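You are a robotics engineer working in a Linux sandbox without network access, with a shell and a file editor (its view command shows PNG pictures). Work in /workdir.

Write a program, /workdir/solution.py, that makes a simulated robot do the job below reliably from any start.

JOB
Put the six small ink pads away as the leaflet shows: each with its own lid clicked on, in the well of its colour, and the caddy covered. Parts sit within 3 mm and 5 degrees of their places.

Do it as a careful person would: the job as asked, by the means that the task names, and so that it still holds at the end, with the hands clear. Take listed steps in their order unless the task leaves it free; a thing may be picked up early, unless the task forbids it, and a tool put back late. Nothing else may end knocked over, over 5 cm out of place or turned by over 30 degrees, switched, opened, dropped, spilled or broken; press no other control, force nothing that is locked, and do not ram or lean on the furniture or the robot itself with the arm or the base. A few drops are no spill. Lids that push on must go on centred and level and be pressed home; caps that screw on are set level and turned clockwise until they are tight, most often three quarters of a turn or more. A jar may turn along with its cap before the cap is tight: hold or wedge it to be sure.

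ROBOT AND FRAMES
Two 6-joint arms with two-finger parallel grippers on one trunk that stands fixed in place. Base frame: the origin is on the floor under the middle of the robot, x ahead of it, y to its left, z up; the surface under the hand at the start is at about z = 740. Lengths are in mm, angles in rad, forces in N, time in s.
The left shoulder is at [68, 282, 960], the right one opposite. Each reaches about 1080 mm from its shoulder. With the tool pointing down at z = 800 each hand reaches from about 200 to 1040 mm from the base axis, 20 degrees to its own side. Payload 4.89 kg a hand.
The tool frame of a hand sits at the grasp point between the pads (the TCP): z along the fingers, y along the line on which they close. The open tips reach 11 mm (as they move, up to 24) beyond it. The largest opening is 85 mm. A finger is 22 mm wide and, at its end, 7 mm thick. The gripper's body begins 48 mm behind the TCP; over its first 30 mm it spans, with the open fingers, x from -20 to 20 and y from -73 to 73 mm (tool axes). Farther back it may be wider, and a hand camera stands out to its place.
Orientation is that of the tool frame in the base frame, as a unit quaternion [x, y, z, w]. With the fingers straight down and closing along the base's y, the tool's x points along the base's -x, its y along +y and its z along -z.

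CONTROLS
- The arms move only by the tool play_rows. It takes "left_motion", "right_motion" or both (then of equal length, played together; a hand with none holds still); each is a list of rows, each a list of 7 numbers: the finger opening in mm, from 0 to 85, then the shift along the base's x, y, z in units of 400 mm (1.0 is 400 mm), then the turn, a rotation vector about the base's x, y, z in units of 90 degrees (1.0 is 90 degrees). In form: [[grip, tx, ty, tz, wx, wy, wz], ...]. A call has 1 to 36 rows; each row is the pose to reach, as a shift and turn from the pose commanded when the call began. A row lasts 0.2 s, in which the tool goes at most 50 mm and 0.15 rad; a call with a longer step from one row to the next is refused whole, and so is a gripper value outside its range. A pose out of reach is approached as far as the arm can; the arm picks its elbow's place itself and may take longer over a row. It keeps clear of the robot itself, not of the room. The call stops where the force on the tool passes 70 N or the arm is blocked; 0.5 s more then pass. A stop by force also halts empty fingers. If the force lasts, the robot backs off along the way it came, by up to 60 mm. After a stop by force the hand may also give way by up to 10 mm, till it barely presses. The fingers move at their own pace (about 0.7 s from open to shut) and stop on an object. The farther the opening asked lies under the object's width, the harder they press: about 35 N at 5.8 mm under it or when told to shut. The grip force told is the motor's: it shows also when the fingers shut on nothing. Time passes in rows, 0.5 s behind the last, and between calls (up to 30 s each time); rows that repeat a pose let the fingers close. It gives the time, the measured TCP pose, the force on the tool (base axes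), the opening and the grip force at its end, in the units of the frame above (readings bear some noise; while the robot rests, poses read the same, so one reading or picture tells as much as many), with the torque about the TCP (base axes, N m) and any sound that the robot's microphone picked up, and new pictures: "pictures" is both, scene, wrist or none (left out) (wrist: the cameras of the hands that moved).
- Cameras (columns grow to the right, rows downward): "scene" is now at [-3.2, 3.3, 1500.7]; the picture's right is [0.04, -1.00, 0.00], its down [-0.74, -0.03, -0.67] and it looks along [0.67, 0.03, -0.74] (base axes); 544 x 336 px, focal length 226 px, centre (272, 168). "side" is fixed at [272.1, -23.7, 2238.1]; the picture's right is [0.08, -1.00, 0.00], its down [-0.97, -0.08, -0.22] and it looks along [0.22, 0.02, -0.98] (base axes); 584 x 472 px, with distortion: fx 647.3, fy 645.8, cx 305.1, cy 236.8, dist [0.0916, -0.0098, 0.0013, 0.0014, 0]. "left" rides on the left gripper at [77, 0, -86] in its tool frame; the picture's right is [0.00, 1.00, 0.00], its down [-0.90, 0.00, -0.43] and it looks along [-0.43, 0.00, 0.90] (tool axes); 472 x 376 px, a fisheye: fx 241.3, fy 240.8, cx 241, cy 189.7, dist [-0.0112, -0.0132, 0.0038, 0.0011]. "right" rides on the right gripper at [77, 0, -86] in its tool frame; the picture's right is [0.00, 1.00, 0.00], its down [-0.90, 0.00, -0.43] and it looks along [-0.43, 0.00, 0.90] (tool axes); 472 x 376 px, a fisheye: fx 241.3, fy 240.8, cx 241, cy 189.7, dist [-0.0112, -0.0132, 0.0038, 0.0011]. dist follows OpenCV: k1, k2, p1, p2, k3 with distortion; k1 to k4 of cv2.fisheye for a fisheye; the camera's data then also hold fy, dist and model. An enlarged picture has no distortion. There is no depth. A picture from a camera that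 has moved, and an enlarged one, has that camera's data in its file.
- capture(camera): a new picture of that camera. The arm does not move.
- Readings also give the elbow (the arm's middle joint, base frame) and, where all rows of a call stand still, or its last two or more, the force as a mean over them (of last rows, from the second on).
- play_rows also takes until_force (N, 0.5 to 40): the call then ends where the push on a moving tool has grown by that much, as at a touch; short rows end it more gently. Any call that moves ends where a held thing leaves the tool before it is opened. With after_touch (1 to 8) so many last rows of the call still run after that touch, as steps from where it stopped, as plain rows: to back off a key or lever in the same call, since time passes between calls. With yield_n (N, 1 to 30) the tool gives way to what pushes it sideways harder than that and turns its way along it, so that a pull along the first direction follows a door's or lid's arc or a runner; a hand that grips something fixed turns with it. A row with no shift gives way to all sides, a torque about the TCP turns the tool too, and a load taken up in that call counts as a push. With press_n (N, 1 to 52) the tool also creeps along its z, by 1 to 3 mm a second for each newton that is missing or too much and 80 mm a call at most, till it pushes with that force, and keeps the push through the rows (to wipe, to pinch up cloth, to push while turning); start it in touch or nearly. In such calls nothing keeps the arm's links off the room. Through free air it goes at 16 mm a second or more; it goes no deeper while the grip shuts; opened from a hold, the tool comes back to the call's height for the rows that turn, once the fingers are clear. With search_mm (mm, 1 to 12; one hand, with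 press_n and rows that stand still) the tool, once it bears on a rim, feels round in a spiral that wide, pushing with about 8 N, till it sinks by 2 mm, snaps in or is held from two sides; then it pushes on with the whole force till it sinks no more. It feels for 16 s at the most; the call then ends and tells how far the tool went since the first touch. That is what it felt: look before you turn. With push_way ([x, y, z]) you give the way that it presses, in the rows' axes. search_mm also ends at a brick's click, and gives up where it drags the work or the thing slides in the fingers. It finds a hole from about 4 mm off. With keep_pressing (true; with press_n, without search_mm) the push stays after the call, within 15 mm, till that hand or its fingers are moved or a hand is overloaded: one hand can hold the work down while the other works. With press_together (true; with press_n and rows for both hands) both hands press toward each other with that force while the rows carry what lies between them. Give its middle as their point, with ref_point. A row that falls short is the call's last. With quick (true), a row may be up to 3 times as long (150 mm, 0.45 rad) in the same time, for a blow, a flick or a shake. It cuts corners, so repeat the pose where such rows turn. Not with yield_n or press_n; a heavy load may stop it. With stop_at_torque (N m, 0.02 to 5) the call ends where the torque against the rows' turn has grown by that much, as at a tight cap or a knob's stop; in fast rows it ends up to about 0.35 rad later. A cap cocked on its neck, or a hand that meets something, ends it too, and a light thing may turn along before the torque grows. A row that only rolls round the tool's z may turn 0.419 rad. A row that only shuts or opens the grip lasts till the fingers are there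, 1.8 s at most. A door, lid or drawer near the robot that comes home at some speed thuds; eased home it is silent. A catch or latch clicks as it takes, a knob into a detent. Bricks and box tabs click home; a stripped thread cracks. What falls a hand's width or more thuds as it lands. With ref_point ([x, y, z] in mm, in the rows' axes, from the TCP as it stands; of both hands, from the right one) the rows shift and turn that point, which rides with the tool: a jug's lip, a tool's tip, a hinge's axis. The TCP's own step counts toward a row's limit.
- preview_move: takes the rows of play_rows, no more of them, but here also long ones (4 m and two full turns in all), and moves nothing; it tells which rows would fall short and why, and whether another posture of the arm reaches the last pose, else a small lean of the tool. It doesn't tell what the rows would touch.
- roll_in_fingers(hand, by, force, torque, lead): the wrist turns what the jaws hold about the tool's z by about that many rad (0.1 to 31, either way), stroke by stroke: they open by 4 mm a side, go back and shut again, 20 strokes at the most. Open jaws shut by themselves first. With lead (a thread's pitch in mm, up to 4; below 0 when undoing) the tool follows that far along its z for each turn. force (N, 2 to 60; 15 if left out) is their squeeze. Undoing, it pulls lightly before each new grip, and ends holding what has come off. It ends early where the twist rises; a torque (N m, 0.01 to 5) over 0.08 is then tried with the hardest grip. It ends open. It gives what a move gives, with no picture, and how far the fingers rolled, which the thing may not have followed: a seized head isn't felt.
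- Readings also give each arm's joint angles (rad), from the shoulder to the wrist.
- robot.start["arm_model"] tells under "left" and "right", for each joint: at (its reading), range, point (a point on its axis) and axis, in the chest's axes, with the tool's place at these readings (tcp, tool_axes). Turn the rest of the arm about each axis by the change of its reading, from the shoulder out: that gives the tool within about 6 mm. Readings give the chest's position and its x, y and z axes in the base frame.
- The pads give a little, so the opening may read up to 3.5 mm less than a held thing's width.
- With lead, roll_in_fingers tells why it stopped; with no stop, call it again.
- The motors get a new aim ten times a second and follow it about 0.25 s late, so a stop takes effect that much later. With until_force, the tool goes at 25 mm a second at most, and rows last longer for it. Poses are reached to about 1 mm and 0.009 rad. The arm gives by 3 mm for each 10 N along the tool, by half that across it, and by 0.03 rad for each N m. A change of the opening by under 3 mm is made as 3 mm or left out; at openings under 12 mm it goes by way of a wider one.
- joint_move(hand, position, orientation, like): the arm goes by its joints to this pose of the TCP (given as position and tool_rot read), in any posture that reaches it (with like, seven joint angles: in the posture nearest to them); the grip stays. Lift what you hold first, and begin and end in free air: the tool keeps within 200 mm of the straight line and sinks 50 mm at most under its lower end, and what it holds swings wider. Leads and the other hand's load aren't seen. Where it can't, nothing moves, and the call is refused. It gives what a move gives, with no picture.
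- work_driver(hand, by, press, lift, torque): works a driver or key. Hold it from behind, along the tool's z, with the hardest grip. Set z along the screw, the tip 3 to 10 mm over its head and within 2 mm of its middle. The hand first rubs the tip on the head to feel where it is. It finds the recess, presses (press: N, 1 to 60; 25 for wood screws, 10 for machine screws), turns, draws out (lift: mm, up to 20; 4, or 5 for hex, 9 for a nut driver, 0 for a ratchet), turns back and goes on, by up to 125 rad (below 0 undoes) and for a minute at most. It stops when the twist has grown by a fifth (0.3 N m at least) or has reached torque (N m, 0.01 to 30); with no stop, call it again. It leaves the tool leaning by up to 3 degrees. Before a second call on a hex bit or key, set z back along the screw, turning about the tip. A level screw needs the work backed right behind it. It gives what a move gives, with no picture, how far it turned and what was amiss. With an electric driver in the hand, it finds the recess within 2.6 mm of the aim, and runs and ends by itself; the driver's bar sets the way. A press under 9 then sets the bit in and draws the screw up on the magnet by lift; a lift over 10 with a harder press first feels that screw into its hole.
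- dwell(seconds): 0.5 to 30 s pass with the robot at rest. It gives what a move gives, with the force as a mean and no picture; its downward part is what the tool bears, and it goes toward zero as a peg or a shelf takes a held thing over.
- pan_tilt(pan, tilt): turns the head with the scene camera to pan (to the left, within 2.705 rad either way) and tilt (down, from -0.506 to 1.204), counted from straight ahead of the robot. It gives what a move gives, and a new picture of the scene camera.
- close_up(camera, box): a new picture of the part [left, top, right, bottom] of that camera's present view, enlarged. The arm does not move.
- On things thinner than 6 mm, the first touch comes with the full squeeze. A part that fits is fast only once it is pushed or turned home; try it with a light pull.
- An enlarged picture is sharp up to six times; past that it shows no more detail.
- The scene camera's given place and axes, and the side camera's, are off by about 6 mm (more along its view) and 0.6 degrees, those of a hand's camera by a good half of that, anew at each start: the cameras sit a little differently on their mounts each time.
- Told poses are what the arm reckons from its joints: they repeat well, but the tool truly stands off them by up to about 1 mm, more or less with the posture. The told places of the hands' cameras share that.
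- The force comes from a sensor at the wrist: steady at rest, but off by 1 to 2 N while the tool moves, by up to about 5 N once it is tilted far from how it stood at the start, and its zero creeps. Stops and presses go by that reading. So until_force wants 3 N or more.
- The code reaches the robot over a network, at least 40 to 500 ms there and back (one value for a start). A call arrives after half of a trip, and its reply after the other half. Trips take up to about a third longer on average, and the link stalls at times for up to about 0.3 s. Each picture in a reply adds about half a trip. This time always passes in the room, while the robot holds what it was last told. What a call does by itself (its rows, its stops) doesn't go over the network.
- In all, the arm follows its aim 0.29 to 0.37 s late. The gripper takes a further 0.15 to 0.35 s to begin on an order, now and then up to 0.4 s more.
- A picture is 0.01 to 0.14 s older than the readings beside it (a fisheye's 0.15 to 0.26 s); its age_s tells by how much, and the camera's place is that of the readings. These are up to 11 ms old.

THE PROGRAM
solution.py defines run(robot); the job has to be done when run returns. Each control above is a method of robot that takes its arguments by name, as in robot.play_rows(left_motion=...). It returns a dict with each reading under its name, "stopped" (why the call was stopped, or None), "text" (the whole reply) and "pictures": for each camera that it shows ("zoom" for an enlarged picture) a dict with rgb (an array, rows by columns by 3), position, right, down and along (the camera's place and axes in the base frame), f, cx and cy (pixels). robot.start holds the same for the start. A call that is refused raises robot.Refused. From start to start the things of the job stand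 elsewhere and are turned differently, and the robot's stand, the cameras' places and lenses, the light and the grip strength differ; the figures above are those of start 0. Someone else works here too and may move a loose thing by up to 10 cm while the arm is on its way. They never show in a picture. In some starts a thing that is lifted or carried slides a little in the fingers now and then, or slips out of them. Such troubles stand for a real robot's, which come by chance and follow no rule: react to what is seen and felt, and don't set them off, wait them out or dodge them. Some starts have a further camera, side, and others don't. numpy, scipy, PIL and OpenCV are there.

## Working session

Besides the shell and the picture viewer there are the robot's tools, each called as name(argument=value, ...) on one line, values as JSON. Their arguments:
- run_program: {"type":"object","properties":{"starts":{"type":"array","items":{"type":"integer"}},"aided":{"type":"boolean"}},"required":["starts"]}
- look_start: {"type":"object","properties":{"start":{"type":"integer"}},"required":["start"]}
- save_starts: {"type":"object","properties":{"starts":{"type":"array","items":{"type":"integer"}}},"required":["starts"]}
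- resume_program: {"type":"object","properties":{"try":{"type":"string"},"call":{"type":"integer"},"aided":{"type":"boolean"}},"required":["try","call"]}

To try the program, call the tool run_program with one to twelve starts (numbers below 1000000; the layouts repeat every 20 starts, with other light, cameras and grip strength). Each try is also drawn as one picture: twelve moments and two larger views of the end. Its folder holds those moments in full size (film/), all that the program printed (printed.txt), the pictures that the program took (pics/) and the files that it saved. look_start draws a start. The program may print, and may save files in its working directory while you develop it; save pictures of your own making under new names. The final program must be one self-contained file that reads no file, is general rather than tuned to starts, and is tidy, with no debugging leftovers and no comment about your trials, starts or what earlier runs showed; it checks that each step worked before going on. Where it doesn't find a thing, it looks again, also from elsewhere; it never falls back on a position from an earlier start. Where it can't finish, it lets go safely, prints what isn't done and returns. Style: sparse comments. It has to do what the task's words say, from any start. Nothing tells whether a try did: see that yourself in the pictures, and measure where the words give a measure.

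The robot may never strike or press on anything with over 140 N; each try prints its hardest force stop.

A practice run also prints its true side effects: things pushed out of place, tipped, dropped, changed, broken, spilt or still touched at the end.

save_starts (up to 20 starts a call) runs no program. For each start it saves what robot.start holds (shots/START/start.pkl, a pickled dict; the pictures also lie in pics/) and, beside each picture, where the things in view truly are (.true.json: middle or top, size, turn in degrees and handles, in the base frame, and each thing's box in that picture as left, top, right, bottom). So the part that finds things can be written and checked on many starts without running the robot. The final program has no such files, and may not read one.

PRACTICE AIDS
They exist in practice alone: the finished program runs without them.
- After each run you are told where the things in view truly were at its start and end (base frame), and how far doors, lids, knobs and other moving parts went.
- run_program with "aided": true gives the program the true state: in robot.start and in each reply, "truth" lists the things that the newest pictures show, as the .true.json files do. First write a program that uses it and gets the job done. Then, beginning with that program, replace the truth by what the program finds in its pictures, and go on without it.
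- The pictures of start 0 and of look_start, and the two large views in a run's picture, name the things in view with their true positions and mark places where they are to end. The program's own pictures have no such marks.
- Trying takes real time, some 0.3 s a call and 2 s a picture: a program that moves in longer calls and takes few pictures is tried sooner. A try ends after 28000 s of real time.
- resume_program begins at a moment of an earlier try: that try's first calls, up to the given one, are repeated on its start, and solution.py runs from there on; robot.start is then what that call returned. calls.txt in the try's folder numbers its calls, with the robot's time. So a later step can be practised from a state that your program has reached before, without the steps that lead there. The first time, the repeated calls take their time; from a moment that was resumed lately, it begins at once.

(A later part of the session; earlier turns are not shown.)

```bash
cd /workdir && wc -l dev/main.py solution.py && cat dev/main.py
```

```text
  1246 dev/main.py
  1283 solution.py
  2529 total
"""Puts six ink pads in the wells of their colours, clicks their lids on and covers the caddy.

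All things are found with the hand cameras, which are first calibrated on the caddy.
Lengths are in mm. A thing's own frame has its origin under its middle and z up;
the caddy's has its origin on the wells' floor and x from the label to the back.
"""
from collections import Counter
from contextlib import suppress
from dataclasses import dataclass, replace
from itertools import combinations, product

import cv2
import numpy as np
from scipy.ndimage import gaussian_filter, gaussian_filter1d, map_coordinates
from scipy.optimize import least_squares
from scipy.spatial.transform import Rotation

# In the leaflet's order.
HUES = {"purple": 270, "blue": 222, "green": 122, "yellow": 45, "orange": 20, "red": 358}
WELLS = {"purple": (-33, -64), "blue": (-33, 0), "green": (-33, 64),
         "yellow": (33, -64), "orange": (33, 0), "red": (33, 64)}
COVER = ("cover", "")
STEPS = [*product(("pad", "lid"), HUES), COVER]

TABLE = 740.0
RADIUS = 20.0
FELT_RADIUS, FELT_BEVEL, NECK_TOP, SHOULDER = 15.37, 0.2, 19.25, 15.0
RING_RADII = (9.0, 13.6)
DISC_RADIUS, WELL_RADIUS, DECK = 16.0, 20.75, 6.7
HALF_BOX, WALL, BOTTOM = np.array([78.9, 109.8]), 6.0, 6.0
LIP, KNOB_TOP, KNOB_RADIUS = 6.0, 32.0, 12.7
HEIGHT = {"pad": 22.4, "lid": 12.0, "well": 0.0, "caddy": 34.8, "cover": 10.0}

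TIP = 22.4
SHUT_TIP = np.array([11, 0, 23.8])
TIP_ABOVE_FOOT = {"pad": 6.5, "lid": 1.8, "cover": 13.0}
WIDTH = {"pad": 2 * RADIUS, "lid": 2 * RADIUS, "cover": 2 * KNOB_RADIUS}
LEAN = 15.0  # degrees; the far wells are out of reach of an upright hand
HOVER = 55.0

UP = np.array([0.0, 0.0, 1.0])
LEVEL = Rotation.identity()


class Trouble(Exception):
    """A step can't be finished."""


class Dropped(Exception):
    """The held thing has left the fingers."""


# ---------------------------------------------------------------- geometry

def unit(v):
    return v / np.linalg.norm(v, axis=-1, keepdims=True)


def wrap(angle, period=360.0):
    return (angle + period / 2) % period - period / 2


def apart(a, b):
    """Distance seen from above."""
    return float(np.linalg.norm(a[:2] - b[:2]))


def about_z(degrees):
    return Rotation.from_euler("z", degrees, degrees=True)


def tilt_to(axis):
    return Rotation.align_vectors([axis], [UP])[0]


def degrees_between(a, b):
    return np.degrees((a * b.inv()).magnitude())


def hand_rot(yaw, lean):
    """Fingers down and leaning away from the hand's camera; at yaw 0 that is on the robot's side."""
    return Rotation.from_euler("ZY", [yaw, 180 - lean], degrees=True)


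def arc(radius, z, start=0.0, end=360.0, middle=(0, 0)):
    a = np.radians(np.linspace(start, end, int(abs(end - start) / 9), endpoint=False))
    return np.column_stack([middle[0] + radius * np.cos(a), middle[1] + radius * np.sin(a), np.full_like(a, z)])


def box_sides(half, z):
    corners = [np.array([i * half[0], j * half[1], z]) for i, j in ((1, -1), (1, 1), (-1, 1), (-1, -1))]
    return [np.linspace(a, b, 36)[2:-2] for a, b in zip(corners, corners[1:] + corners[:1])]


@dataclass(frozen=True, eq=False)
class Thing:
    kind: str
    colour: str
    foot: np.ndarray
    rot: Rotation = LEVEL

    def __str__(self):
        return f"{self.colour} {self.kind}".strip()

    def at(self, local):
        return self.foot + self.rot.apply(local)

    @property
    def key(self):
        return self.kind, self.colour

    @property
    def axis(self):
        return self.rot.apply(UP)

    @property
    def top(self):
        return self.foot + self.axis * HEIGHT[self.kind]

    @property
    def tilt(self):
        return np.degrees(np.arccos(min(self.axis[2], 1.0)))

    @property
    def yaw(self):
        x, y, _ = self.rot.apply([1, 0, 0])
        return np.degrees(np.arctan2(y, x))

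    @property
    def is_round(self):
        return self.kind not in ("caddy", "cover")

    def moved(self, change):
        """Shifted, and turned about the middle of its top."""
        rot = Rotation.from_rotvec(change[3:]) * self.rot
        return replace(self, foot=self.top + change[:3] - rot.apply(UP) * HEIGHT[self.kind], rot=rot)

    def with_axis(self, axis):
        turn = Rotation.align_vectors([axis], [self.axis])[0]
        return self.moved(np.r_[0, 0, 0, turn.as_rotvec()])

    def bounds(self, margin):
        half = (np.full(2, RADIUS) if self.is_round else HALF_BOX) + margin
        return self.at([(i * half[0], j * half[1], z) for i, j, z in product((-1, 1), (-1, 1), (0, HEIGHT[self.kind]))])

    def gap(self, points):
        """How far the nearest point stays beside or above it."""
        p = self.rot.inv().apply(points - self.foot)
        if self.is_round:
            aside = np.hypot(p[:, 0], p[:, 1]) - RADIUS
        else:
            aside = (np.abs(p[:, :2]) - HALF_BOX).max(1)
        if self.kind == "caddy":
            aside = np.maximum(aside, -aside - WALL)
        return np.maximum(aside, p[:, 2] - HEIGHT[self.kind]).min()


# ---------------------------------------------------------------- seeing

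class View:
    """A picture with its camera; mount corrects the told place (mm) and axes (rad) in the camera's frame."""

    def __init__(self, picture, mount):
        self.rgb = picture["rgb"]
        self.focal = np.array([picture["f"], picture.get("fy", picture["f"])])
        self.middle = np.array([picture["cx"], picture["cy"]])
        self.dist = picture["dist"] if picture.get("model") == "fisheye" else None
        told = np.column_stack([picture[k] for k in ("right", "down", "along")])
        self.eye = picture["position"] + told @ mount[:3]
        self.axes = told @ Rotation.from_rotvec(mount[3:]).as_matrix()
        self.hand = picture.get("hand")

    def bend(self, angle):
        return angle * (1 + sum(k * angle ** (2 * i + 2) for i, k in enumerate(self.dist)))

    def project(self, points):
        c = (points - self.eye) @ self.axes
        if self.dist is None:
            return self.middle + self.focal * c[..., :2] / np.maximum(c[..., 2:], 1.0)
        off = np.linalg.norm(c[..., :2], axis=-1, keepdims=True) + 1e-9
        return self.middle + self.focal * c[..., :2] / off * self.bend(np.minimum(np.arctan2(off, c[..., 2:]), 1.4))

    def rays(self, pixels):
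        xy = (pixels - self.middle) / self.focal
        off = np.linalg.norm(xy, axis=-1, keepdims=True) + 1e-9
        angle = np.arctan(off)
        if self.dist is not None:
            angle = off = np.minimum(off, 1.4)
            for _ in range(6):
                angle = angle + off - self.bend(angle)
        return np.concatenate([unit(xy + 1e-12) * np.sin(angle), np.cos(angle)], -1) @ self.axes.T

    def point_on(self, ray, z):
        return self.eye + ray * (z - self.eye[2]) / min(ray[2], -1e-3)

    def shows(self, points):
        """Which points are in the picture and not behind the hand."""
        pixels = self.project(points)
        shown = ((pixels > 2) & (pixels < np.array(self.rgb.shape[1::-1]) - 3)).all(-1)
        if self.dist is not None:
            shown &= np.linalg.norm((pixels - self.middle) / self.focal, axis=-1) < 1.0
        pos, rot, opening = self.hand
        eye, ray = (self.eye - pos) @ rot.as_matrix(), (points - self.eye) @ rot.as_matrix()
        for x in (12, 0, -12):
            part = (x - eye[0]) / np.minimum(ray[..., 0], -1e-6)
            out, z = np.abs(eye[1] + part * ray[..., 1]) - opening / 2, eye[2] + part * ray[..., 2]
            shown &= (part > 1) | (z > TIP + 2) | (out > 50) | (out < -1) & (z > -32)
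        return shown

    def sample(self, pixels):
        at = [pixels[..., 1], pixels[..., 0]]
        return np.stack([map_coordinates(self.rgb[..., k], at, np.float32, 1, "nearest") for k in range(3)], -1)

    def colours(self, points):
        return self.sample(self.project(points))


def hue_saturation(rgb):
    rgb = np.asarray(rgb, np.float32)
    hsv = cv2.cvtColor(rgb.reshape(-1, 1, 3), cv2.COLOR_RGB2HSV).reshape(rgb.shape)
    return hsv[..., 0], hsv[..., 1] * hsv[..., 2] / (hsv[..., 2] + 12)


def vividness(hue, saturation, wanted):
    return saturation * np.clip(1.6 - np.abs(wrap(hue - wanted)) / 18, 0, 1)


def whiteness(rgb):
    return rgb.min(-1)


def brightness(rgb):
    return rgb.mean(-1)


def name_of(hue):
    return min(HUES, key=lambda name: abs(wrap(hue - HUES[name])))


def bearing(view, thing):
    """In which direction the camera lies, in degrees round the thing's axis."""
    x, y, _ = thing.rot.inv().apply(view.eye - thing.foot)
    return np.degrees(np.arctan2(y, x))


def hue_of(view, thing):
    """From the top and the near side; glare and overexposure count little."""
    near = bearing(view, thing)
    side = {"lid": [(RADIUS, 4), (RADIUS, 8)], "pad": [(FELT_RADIUS, 21)], "well": []}[thing.kind]
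    points = [arc(5, HEIGHT[thing.kind])] + [arc(radius, z, near - 54, near + 63) for radius, z in side]
    rgb = view.colours(thing.at(np.vstack(points)))
    weights = (hue_saturation(rgb)[1] + 0.01) ** 2 * np.where(rgb.max(1) > 248, 0.05, 1)
    return float(hue_saturation(weights @ rgb / weights.sum())[0])


def named(view, thing):
    return replace(thing, colour=name_of(hue_of(view, thing)))


def outline(thing, view, empty=()):
    """Edges in the thing's frame, each with the colour that lies on its left, seen from above."""
    def well(colour, middle):
        return [(arc(DISC_RADIUS, 0, middle=middle), colour), (arc(WELL_RADIUS, DECK, 360, 0, middle), "white")]

    top = HEIGHT[thing.kind]
    if thing.kind == "lid":
        return [(arc(RING_RADII[0], top, 360, 0), "white"), (arc(RING_RADII[1], top), "white")]
    if thing.kind == "pad":
        near = bearing(view, thing)
        far_rim = arc(FELT_RADIUS, top, near + 90, near + 279)
        far_rim[:, :2] *= 1 - FELT_BEVEL / FELT_RADIUS * np.sin(np.linspace(0, np.pi, len(far_rim)))[:, None]
        return [(far_rim, thing.colour), (arc(FELT_RADIUS, NECK_TOP, near - 81, near + 90), thing.colour)]
    if thing.kind == "well":
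        return well(thing.colour, (0, 0))
    edges = [(side, "light") for side in box_sides(HALF_BOX, top)]
    if thing.kind == "caddy":
        edges += [(side[::-1], "light") for side in box_sides(HALF_BOX - WALL, top)]
    return edges + [edge for colour in empty for edge in well(colour, WELLS[colour])]


def drop(profiles):
    return -4 * gaussian_filter1d(profiles, 4, axis=1, order=1)[:, 7:-7]


def end_of(colour, profiles):
    """Where the colour ends in each row of samples, and whether that is clear."""
    light = profiles ** 2.2  # blur is even only in linear light
    light = 150 * light / (light.mean((1, 2), keepdims=True) + 300)
    if colour in HUES:
        tint = profiles @ np.cos(np.radians(HUES[colour] - np.array([0, 120, 240])))
        fall = drop(800 * tint / (profiles.sum(-1) + 20))
        fall += np.clip(-400 * drop(np.log(whiteness(profiles) + 20)), 0, 3 * np.maximum(fall, 0))
        nearness = np.exp(-((np.arange(fall.shape[1]) - fall.argmax(1)[:, None]) / 11) ** 2)
        place = (np.linalg.norm(drop(light), axis=-1) * nearness).argmax(1)
    else:
        fall = drop(whiteness(light) if colour == "white" else brightness(light))
        place = fall.argmax(1)
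    return place + 7, (fall.max(1) > 2.5) & (fall.argmax(1) > 0) & (fall.argmax(1) < fall.shape[1] - 1)


def trace(view, thing, reach, empty=()):
    """Seeks the outline within reach (mm): its points in view, where each was found, and the way across."""
    pixels_per_mm = view.focal[0] / np.linalg.norm(thing.top - view.eye)
    span = max(reach * pixels_per_mm, 1.5) + 2
    steps = np.arange(-span, span, 0.25)
    found = []
    for local, colour in outline(thing, view, empty):
        pixels = view.project(thing.at(local))
        along = unit(np.gradient(pixels, axis=0) + 1e-9)
        across = np.column_stack([-along[:, 1], along[:, 0]])
        lines = pixels[:, None] + across[:, None] * steps[:, None]
        profiles = np.mean([view.sample(lines + k * along[:, None]) for k in (-1.5, 0, 1.5)], 0)
        place, clear = end_of(colour, profiles)
        shown = view.shows(thing.at(local))
        edge = pixels + across * steps[place, None]
        found.append((local[shown], edge[shown], across[shown], clear[shown]))
    return [np.concatenate(column) for column in zip(*found)]


def misses(view, thing, traced):
    local, edge, across, clear = traced
    return np.where(clear, ((view.project(thing.at(local)) - edge) * across).sum(1), 5.0) if len(local) else clear * 1.0


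def fit(view, guess, reaches, aside=20.0, height=8.0, tilt=0.2, empty=()):
    """Moves the guess onto its outline, as far as it is unsure. Also gives the share of the outline that matched."""
    slack = np.array([aside, aside, height, tilt, tilt, 1e-3 if guess.is_round else 0.2])
    pixels_per_mm = view.focal[0] / np.linalg.norm(guess.top - view.eye)
    change, share = np.zeros(6), 0.0
    for reach in reaches:
        traced = trace(view, guess.moved(change), reach, empty)
        if traced[3].sum() < 20:
            return guess, 0.0
        scale = max(0.5, 0.1 * reach * pixels_per_mm)

        def residuals(x):
            miss = misses(view, guess.moved(x), traced) / scale
            return np.r_[np.sign(miss) * np.sqrt(np.log1p(miss ** 2)), x / slack]

        change = least_squares(residuals, change, x_scale=slack, max_nfev=12).x
        share = np.mean(np.abs(misses(view, guess.moved(change), traced)) < max(1.0, 0.25 * pixels_per_mm))
    return guess.moved(change), share


def ellipse_points(ellipse, scale=1.0):
    (u, v), (a, b), angle = ellipse
    t = np.linspace(0, 2 * np.pi, 24, endpoint=False)
    z = complex(u, v) + scale / 2 * (a * np.cos(t) + 1j * b * np.sin(t)) * np.exp(1j * np.radians(angle))
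    return np.column_stack([z.real, z.imag])


def find_ellipses(view):
    """Outlines of round patches in one of the six colours, one for each patch."""
    hue, saturation = hue_saturation(cv2.GaussianBlur(view.rgb.astype(np.float32), (0, 0), 0.7))
    found = []
    for wanted in HUES.values():
        strength = vividness(hue, saturation, wanted)
        for level in np.arange(0.07, 0.85, 0.06):
            contours, tree = cv2.findContours((strength > level).astype(np.uint8), cv2.RETR_CCOMP, cv2.CHAIN_APPROX_NONE)
            for contour, links in zip(contours, tree[0] if contours else []):
                if links[3] >= 0 or len(contour) < 16:
                    continue
                (u, v), (a, b), angle = cv2.fitEllipse(contour)
                if not 4 < a <= b < 3.5 * a or cv2.contourArea(contour) < 0.7 * a * b:
                    continue
                z = (contour[:, 0] @ [1, 1j] - complex(u, v)) * np.exp(-1j * np.radians(angle))
                if np.std(np.hypot(2 * z.real / a, 2 * z.imag / b)) < 0.025 + 0.7 / a:
                    ellipse = ((u, v), (a + 1, b + 1), angle)
                    inner, outer = (vividness(*hue_saturation(view.sample(ellipse_points(ellipse, s))), wanted)
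< truncated lines 374-920 >
..., grasp.rot, self.safe, grip=grasp.opening)
                    return grasp
            before = seen
        raise Trouble("it can't be measured")

    def pick(self, thing, grasp):
        """Takes the thing and lifts it; tells whether it is in the fingers."""
        arm, width = grasp.arm, WIDTH[thing.kind]
        arm.move((grasp.pos + 35 * thing.axis, grasp.rot), grip=grasp.opening)
        arm.feel_to(grasp.pos)
        if np.linalg.norm(arm.pos - grasp.pos) > 3:
            dbg(f"   snag at {(arm.pos - grasp.pos).round(1)}")
            self.snags += [Thing("lid", "", grasp.pos + grasp.rot.apply([0, side * (grasp.opening / 2 + 20), TIP + 4]))
                           for side in (-1, 1)]
        else:
            arm.move(grip=width - 10)
            dbg(f"   shut {arm.opening}")
            if abs(arm.opening - width) < 1.5:
                arm.take(thing)
                arm.move((grasp.hover, grasp.rot), step=20.0)
                return True
            arm.move(grip=grasp.opening)
        arm.move((grasp.hover, grasp.rot))
        return False

    # ------------------------------------------------------------ putting

    def plan_release(self, arm, foot):
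        """The hand's yaw with most room and reach for standing the held pad or lid at foot; None if there is none."""
        others = self.others(replace(arm.held, foot=foot))
        best, choice = -np.inf, None
        for yaw in range(-60, 61, 5):
            pos, rot = arm.pose_for(foot, yaw)
            points = pos + rot.apply(hand_points(2 * RADIUS + 7))
            room = min([other.gap(points) for other in others] + [3])
            spare = min(arm.spare_reach(pos, rot), arm.spare_reach(pos + HOVER * UP, rot))
            score = 4 * room + min(spare, 30) / 5 - abs(yaw) / 20
            if spare > 6 and score > best:
                best, choice = score, yaw
        return choice

    def free_spot(self, load):
        """A clear place on the board: for a pad or lid one before the caddy that both hands reach."""
        if load.kind == "cover":
            return self.caddy.foot + [0, 275 * self.active.side, -BOTTOM]
        others = [thing for key, thing in self.things.items() if key != load.key] + [self.caddy]
        wanted = self.caddy.foot - [150, 0, BOTTOM]

        def cost(foot):
            room = min(thing.gap(foot[None]) for thing in others) - RADIUS
            pos, rot = grasp_pose(replace(load, foot=foot, rot=LEVEL), 0, LEAN)
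            spare = min(arm.spare_reach(pos + HOVER * UP, rot) for arm in self.arms)
            return 20 * max(35 - room, 0) + 20 * max(20 - spare, 0) + apart(foot, wanted) + abs(foot[0] - wanted[0])

        return min((wanted + [dx, dy, 0] for dx in range(-240, 31, 15) for dy in range(-240, 241, 15)), key=cost)

    def set_down(self, arm):
        """Stands the held thing on a free place, to be taken anew."""
        load = self.use(arm).load()
        pos, rot = arm.pose_for(self.free_spot(load), self.covering_yaw(load, arm.yaw) if load.kind == "cover" else 0)
        arm.travel(pos + HOVER * UP, rot, self.safe)
        arm.feel_to(pos - 12 * UP)
        self.things[load.key] = arm.load()
        dbg(f"   set down {load} at {arm.load().foot.round(1)}")
        arm.let_go()

    def sight_seat(self, arm):
        """One look at the held pad or lid and at what it goes into, so that the camera's errors cancel."""
        load = arm.load()
        into_well = load.kind == "pad" or load.colour in self.clicked
        target = Thing("well" if into_well else "pad", load.colour, self.seat("pad", load.colour))
        view = arm.look(np.vstack([load.bounds(3), target.bounds(5)]))
        seen = spot(view, load, 20)
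        if seen is not None:
            dbg(f"   in hand {(seen.foot - load.foot).round(2)} tilt {seen.tilt:.1f}", end="")
            seen = settle(view, seen, load.axis, 2.5 if load.kind == "pad" else 1.5)
            dbg(f" -> {(seen.foot - load.foot).round(2)}")
            arm.take(seen)
            if seen.key != load.key:
                del self.things[load.key]
                raise Trouble("it has another colour")
        found = spot(view, target, 25, tilt=1e-4)
        if found is None or found.key != target.key or abs(found.foot[2] - self.floor) > 5:
            dbg("   no target")
            return None
        dbg(f"   target off {(found.foot - target.foot).round(2)}")
        self.set_caddy(replace(self.caddy, foot=self.caddy.foot + found.foot - target.foot))
        return found.foot + (SHOULDER if load.kind == "lid" else 0) * UP

    def insert(self, arm):
        """Lowers the held pad into its well, or the lid onto its pad; tells whether it got there."""
        (kind, colour), missed, unseen = arm.held.key, [], 0
        for _ in range(6):
            yaw = self.plan_release(arm, self.seat(kind, colour))
            if yaw is None:
                return False
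            pos, rot = arm.pose_for(self.seat(kind, colour), yaw)
            arm.travel(pos + HOVER * UP, rot, self.safe)
            foot = self.sight_seat(arm)
            if foot is None:
                if (unseen := unseen + 1) > 2:
                    self.done.discard(("pad", colour))
                    return False
                self.find_caddy(arm)
                continue
            pos, rot = arm.pose_for(foot, yaw)
            if degrees_between(rot, arm.aim_rot) > 3:
                continue
            arm.move((pos + 30 * UP, rot), (pos + 14 * UP, rot), step=15.0)
            for _ in range(3):
                goal = pos + about_z(yaw).apply([*likeliest_offset(arm.bias[kind], missed), 0])
                arm.move((goal + 11 * UP, rot))
                touched = arm.feel_to(goal - 5 * UP)
                off = about_z(-yaw).apply(arm.load().foot - foot)
                dbg(f"   touch {off.round(2)} for {about_z(-yaw).apply(goal - pos)[:2].round(2)} yaw {yaw} {arm.name} {touched}")
                if off[2] < -3.5:
                    break
                if off[2] < (3.3 if kind == "pad" else 2.6):
                    arm.bias[kind] = (arm.bias[kind] + off[:2]) / 2 if missed else arm.bias[kind]
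                    return True
                missed.append(off[:2])
            arm.shift(HOVER * UP)
        return False

    def press(self, arm, lid, limit):
        """Pushes down in small steps until the lid clicks, the force is reached or the hand sinks."""
        start = arm.aim
        for _ in range(12):
            if arm.snapped or arm.force[2] > limit or arm.pos[2] < start[2] - 4:
                break
            arm.shift(-3 * UP)
        dbg(f"   pressed {arm.force} sank {arm.pos[2] - start[2]:.1f} snapped {arm.snapped}")
        arm.move((np.array([*start[:2], arm.pos[2]]), arm.aim_rot))
        if arm.snapped:
            self.clicked.add(lid.colour)

    def press_from_above(self, arm, lid):
        rot = hand_rot(arm.yaw, LEAN)
        pos = lid.top - rot.apply(SHUT_TIP)
        arm.move((pos + 30 * UP, rot), grip=0)
        arm.move(rest=4)
        arm.feel_to(pos - 4 * UP)
        self.press(arm, lid, 46)
        arm.shift(HOVER * UP, rest=2)

    def put_part(self, key):
        """Puts a pad or lid in; tells whether it is seen in its place, and a lid was heard to click."""
        grasp = self.approach(key)
        arm, thing = grasp.arm, self.things[key]
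        needs_click = thing.kind == "lid" and thing.colour not in self.clicked
        arm.snapped = False
        if needs_click or not self.is_seated(thing):
            if not self.pick(thing, grasp):
                return False
            lean = np.degrees(np.arccos(-arm.held.axis[2]))
            if abs(lean - LEAN) > 5 or not self.insert(arm):
                self.set_down(arm)
                return False
            if needs_click:
                self.press(arm, thing, 24)
            self.things[key] = Thing(*key, self.seat(*key))
            arm.let_go()
            thing = self.measure(arm, self.things[key])
        if thing and needs_click and thing.colour not in self.clicked and self.is_seated(thing):
            self.press_from_above(arm, thing)
            thing = self.measure(arm, thing)
        if thing is None:
            return False
        self.things[key] = thing
        return self.is_seated(thing) and (thing.kind == "pad" or thing.colour in self.clicked)

    def check_lids(self, arm):
        """Tells whether all lids are seen in their places."""
        self.find_caddy(arm)
        view = arm.look(self.caddy.bounds(0))
        for colour in HUES:
            lid, share = fit(view, self.things["lid", colour], (2.0, 1.0, 0.5), height=1, tilt=0.02)
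            dbg(f"   check {colour} {(lid.foot - self.seat(*lid.key)).round(1)} {share:.2f}")
            if share < 0.5 or not self.is_seated(lid):
                self.done.discard(lid.key)
        return self.done.issuperset(STEPS[:-1])

    def put_cover(self):
        """Puts the cover on; tells whether it is seen in its place."""
        if COVER not in self.things:
            self.search(COVER)
        cover = self.things[COVER]
        if apart(cover.foot, self.caddy.foot) > 180 and not self.check_lids(self.plan_grasp(cover).arm):
            return False
        grasp = self.approach(COVER)
        arm = grasp.arm
        if not self.pick(self.things[COVER], grasp):
            return False
        for side in (1, -1, 1):
            if self.close_caddy(arm, side):
                break
            self.find_caddy(next(other for other in self.arms if other is not arm))
        else:
            self.set_down(arm)
            return False
        self.things[COVER] = arm.load()
        arm.let_go()
        self.go_look(arm, self.caddy.foot + [-35, 0, 150], hand_rot(0, 5))
        cover = self.measure(arm, self.things[COVER])
        if cover is None:
            return False
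        dbg(f"   cover off {(cover.foot - self.seat(*COVER)).round(1)} tilt {cover.tilt:.1f}")
        self.things[COVER] = cover
        return self.is_seated(cover)

    def sight_cover(self, arm):
        """Notes how the cover has turned in the fingers, and where it has slid to, if that is clear."""
        view, load = arm.look(), arm.load()
        seen, share = fit(view, load, (12, 6, 3, 1.5, 1), height=2, tilt=0.05)
        dbg(f"   in hand {(seen.foot - load.foot).round(2)} rot {(seen.rot * load.rot.inv()).as_rotvec(degrees=True).round(1)} share {share:.2f}")
        if np.linalg.norm(seen.foot - load.foot) < 3:
            seen, share = fit(view, replace(seen, foot=load.foot), (3, 1.5, 1), aside=0.1, height=0.1, tilt=0.05)
            dbg(f"   fixed {(seen.foot - load.foot).round(2)} rot {(seen.rot * load.rot.inv()).as_rotvec(degrees=True).round(1)} share {share:.2f}")
        if share > 0.5:
            arm.take(seen)

    def close_caddy(self, arm, side):
        """Dips a corner of the held cover's lip in, draws it into the caddy's corner and lays the cover flat."""
        foot = self.seat(*COVER)
        pos, rot = self.use(arm).pose_for(foot, self.covering_yaw(arm.load(), arm.yaw))
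        arm.travel(pos + rot.apply([25, 0, 0]) + 40 * UP, rot, self.safe + 10)
        self.sight_cover(arm)
        pos, rot = arm.pose_for(foot, self.covering_yaw(arm.load(), arm.yaw))

        signs = np.array([-1.0 if abs(self.caddy.yaw) < 90 else 1.0, side])

        def outward(x, y):
            return self.caddy.rot.apply([*(signs * (x, y)), 0])

        corner, tilt = foot + outward(*(HALF_BOX - WALL)), tilt_to(unit(UP + outward(0.03, 0.045)))
        tipped, tipped_rot = corner + tilt.apply(pos - corner), tilt * rot
        inside = tipped - outward(3, 3)
        arm.move((inside + 30 * UP, tipped_rot), (inside + 12 * UP, tipped_rot), step=15.0)
        arm.feel_to(inside - 2 * UP)
        rise = (arm.pos[2] - tipped[2] + 0.8) * UP
        dbg(f"   dipped {rise[2]:.1f} force {arm.force}")
        if rise[2] < 4:
            arm.move(*[(tipped + rise + outward(*xy), tipped_rot) for xy in ((-3, -3), (3, -1), (3, 5.5))], step=1.5)
            dbg(f"   drawn force {arm.force}")
            arm.move((pos + rise + outward(2.7, 5.2), rot), step=1.0)
            dbg(f"   flat force {arm.force}")
            touched = arm.feel_to(pos + outward(2.7, 5.2) - 5 * UP)
            dbg(f"   touch {(arm.load().foot - foot).round(2)} {touched} force {arm.force}")
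            if touched and abs(arm.load().foot[2] - foot[2]) < 1.2:
                self.set_caddy(replace(self.caddy, foot=arm.load().foot))
                return True
        arm.shift(HOVER * UP)
        return False

    def attempt(self, key):
        dbg(f"{key[1]} {key[0]}")
        try:
            return self.put_cover() if key == COVER else self.put_part(key)
        except Dropped:
            print(f"the {self.things[key]} slipped out of the fingers")
            arm = self.active
            dbg(f"   dropped near {arm.pos.round()} opening {arm.opening}")
            self.things[key] = replace(self.things[key], foot=np.array([*arm.pos[:2], self.floor]), rot=LEVEL)
            arm.shift(max(self.safe - arm.aim[2], 0) * UP)
            self.search(key)
            return False

    def next_step(self, tries):
        for key in STEPS:
            needs = STEPS[:-1] if key == COVER else [("pad", key[1])] if key[0] == "lid" else []
            if key not in self.done and tries[key] < 9 and self.done.issuperset(needs):
                return key
        return None

    def work(self):
        self.get_ready()
        for key, thing in sorted(self.things.items()):
            dbg("map", thing, thing.foot.round(), round(thing.tilt))
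        self.put_all()

    def put_all(self):
        tries = Counter()
        while key := self.next_step(tries):
            tries[key] += 1
            try:
                if self.attempt(key):
                    self.done.add(key)
                    self.snags = []
            except Trouble as trouble:
                print(f"{key[1]} {key[0]}: {trouble}")
                tries[key] += 4
                self.free_hands()

    def free_hands(self):
        for arm in self.arms:
            if arm.held:
                with suppress(Dropped):
                    self.set_down(arm)

    def withdraw(self):
        self.free_hands()
        for arm in self.arms:
            self.park(arm)


LOG = []


def dbg(*a, **k):
    with open("debug.txt", "a") as f:
        print(*a, **k, file=f)


def run(robot):
    np.set_printoptions(suppress=True)
    try:
        run_(robot)
    finally:
        import pickle
        pickle.dump(LOG, open("log.pkl", "wb"))


def run_(robot):
    job = Job(robot)
    try:
        job.work()
    except (Trouble, robot.Refused) as trouble:
        print("Stopped:", trouble)
    job.withdraw()
    left = [f"{colour} {kind}".strip() for kind, colour in STEPS if (kind, colour) not in job.done]
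    print("Not done: " + ", ".join(left) if left else "All pads are put away and the caddy is covered.")
```

```bash
cd /workdir && cat dev/exp_cover.py dev/mkres.py dev/trials.sh dev/brief.sh dev/ed.py; sed -n 255,275p runs/015_start7/calls.txt
```

```text
def run_(robot):
    job = restore(robot)
    job.done = set(STEPS[:-1]); job.clicked = set(HUES); job.set_caddy(job.caddy)
    job.search(COVER)
    rng = np.random.default_rng(2)
    for k in range(16):
        arm = job.plan_grasp(job.things[COVER]).arm
        job.find_caddy(arm)
        err = rng.uniform(-1, 1, 3) * [2, 2, 0.8]
        job.set_caddy(replace(job.caddy, foot=job.caddy.foot + [*err[:2], 0], rot=about_z(job.caddy.yaw + err[2])))
        grasp = job.approach(COVER)
        job.pick(job.things[COVER], grasp)
        side = (1, -1)[k % 2]
        ok = job.close_caddy(arm, side)
        dbg(f"TRIAL {k} side {side} err {err.round(1)} ok {ok}")
        if ok:
            arm.shift(HOVER * UP)
        job.set_down(arm)
"""mkres.py RUN EXPFILE : solution.py = main.py + state restore + experiment"""
import sys; sys.path.insert(0,'/workdir/dev')
from util import *
R=sys.argv[1];n=int(R.split('start')[1]);m=mounts(R);txt=open(R+'/debug.txt').read()
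cs=[(np.array(a.split(),float),float(y)) for a,y in re.findall(r'mount .*? caddy \[(.*?)\] (\S+) share 0.[6-9]',txt)]
st=pickle.load(open(f'/workdir/shots/{n%20}/start.pkl','rb'))
s=open('/workdir/dev/main.py').read()+f'''

def restore(robot):
    start = dict(robot.start)
    start["arm_model"] = {json.loads(json.dumps(st['arm_model'],default=lambda a:a.tolist()))!r}
    start["chest position"] = {np.array(st['chest position']).tolist()}
    start["pictures"] = {{k: robot.capture(camera=k)["pictures"][k] for k in ("left", "right")}}
    class R:
        def __getattr__(s, k): return getattr(robot, k)
    r = R(); r.start = start; r.n = 1
    LOG.extend([dict(arm=k, pos=np.zeros(3), quat=[0, 1, 0, 0], opening=85) for k in ("left", "right")])
    job = Job(r)
    for arm, m in zip(job.arms, {[m['left'].tolist(),m['right'].tolist()]}):
        arm.mount = np.array(m); dbg(f"{{arm.name}} mount {{np.round(arm.mount * [1, 1, 1, 1e3, 1e3, 1e3], 2).tolist()}}")
    job.floor = {np.mean([c[0][2] for c in cs])}
    job.active = min(job.arms, key=lambda a: a.pos[2])
    job.set_caddy(Thing("caddy", "", np.array({cs[-1][0].tolist()}), about_z({cs[-1][1]})))
    return job

'''+open(sys.argv[2]).read()
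open('/workdir/solution.py','w').write(s)
grep -E "in hand|fixed|dipped|drawn|flat|touch|TRIAL" $1/debug.txt | sed -E 's/\[[0-9]+\]//g; s/ +/ /g; s/force //; s/ share.*//' | awk '{printf "%s;",$0} /TRIAL/{printf "\n"}'
#!/bin/bash
# brief.sh runs/NNN_startS ... : one line per step
for R in "$@"; do echo "== $R"; python - "$R" <<'P'
import re,sys
out=[];cur='ready:'
for l in open(sys.argv[1]+'/debug.txt'):
    pics=re.findall(r'\[(\d+)\]',l);l=re.sub(r'\s+',' ',re.sub(r'\[\d+\]','',l)).strip()
    if m:=re.match(r'^(\w*) ?(pad|lid|cover)$',l): out.append(cur);cur=f'{m[1][:1]}{m[2][0].upper()}:';continue
    if m:=re.match(r'touch \[(.*?)\] for .* yaw (\S+) (\w)\w+ (\w)',l): cur+=f' T{float(m[1].split()[2]):.1f}{m[3]}'+('' if m[2]=='0' else m[2])+('' if m[4]=='T' else '!')
    elif m:=re.match(r'pressed \[(.*?)\] sank (\S+) snapped (\w)',l): cur+=f' P{float(m[1].split()[2]):.0f}{m[3]}'
    elif m:=re.match(r'(\w)\w+ mount .* caddy \[(.*?)\] \S+ share (\S+)',l): cur+=f' {m[1]}z{m[2].split()[2]}/{m[3]}'
    elif m:=re.match(r'shut (\S+)',l): cur+='' if abs(float(m[1])-40)<1 or abs(float(m[1])-25.4)<1 else f' shut{m[1]}'
    elif m:=re.match(r'saw \w+ (pad|lid) .* tilt (\S+)',l): cur+=' s'+(f'{float(m[2]):.0f}' if float(m[2])>3 else '')
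    elif m:=re.match(r'in hand \[(.*?)\] tilt (\S+)',l):
        d=max(abs(float(x)) for x in m[1].split());cur+=f' slid{d:.0f}/{m[2]}' if d>2.5 or float(m[2])>4 else ''
    elif m:=re.match(r'target off \[(.*?)\]',l):
        d=max(abs(float(x)) for x in m[1].split());cur+=f' target{d:.0f}' if d>2.5 else ''
    elif l.startswith('sighted'): cur+='.'
    elif m:=re.match(r'check (\w).* (\S+)$',l): cur+='' if float(m[2])>.8 else f' [{l}]'
    elif l.startswith('map'): cur+='m'
    elif l.startswith('cover likeness'): cur+='c'+l[-4:-1].lstrip('0')
    elif l: cur+=f' [{"#"+pics[-1]+" " if pics else ""}{l}]'
print(' | '.join(out+[cur]))
P
cat $R/printed.txt; done
class Ed:
    def __init__(s,f='/workdir/dev/main.py'): s.f=f;s.s=open(f).read()
    def swap(s,a,b,new):
        assert s.s.count(a)==1,(a,s.s.count(a));i=s.s.index(a);j=s.s.index(b,i+1);s.s=s.s[:i]+new+s.s[j:]
    def rep(s,a,b,n=1):
        assert s.s.count(a)==n,(a,s.s.count(a));s.s=s.s.replace(a,b)
    def save(s): compile(s.s,s.f,'exec');open(s.f,'w').write(s.s)
255 427.0 s play_rows
256 428.2 s play_rows
257 429.6 s play_rows
258 431.4 s play_rows
259 431.7 s close_up
260 436.0 s play_rows
261 440.4 s play_rows
262 440.7 s capture
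263 441.2 s close_up
264 445.3 s play_rows
265 445.6 s capture
266 447.1 s play_rows
267 449.8 s play_rows
268 451.6 s play_rows
269 453.2 s play_rows
270 457.4 s play_rows
271 457.7 s capture
272 459.7 s play_rows
273 461.9 s play_rows
274 464.3 s play_rows
275 466.9 s play_rows
```

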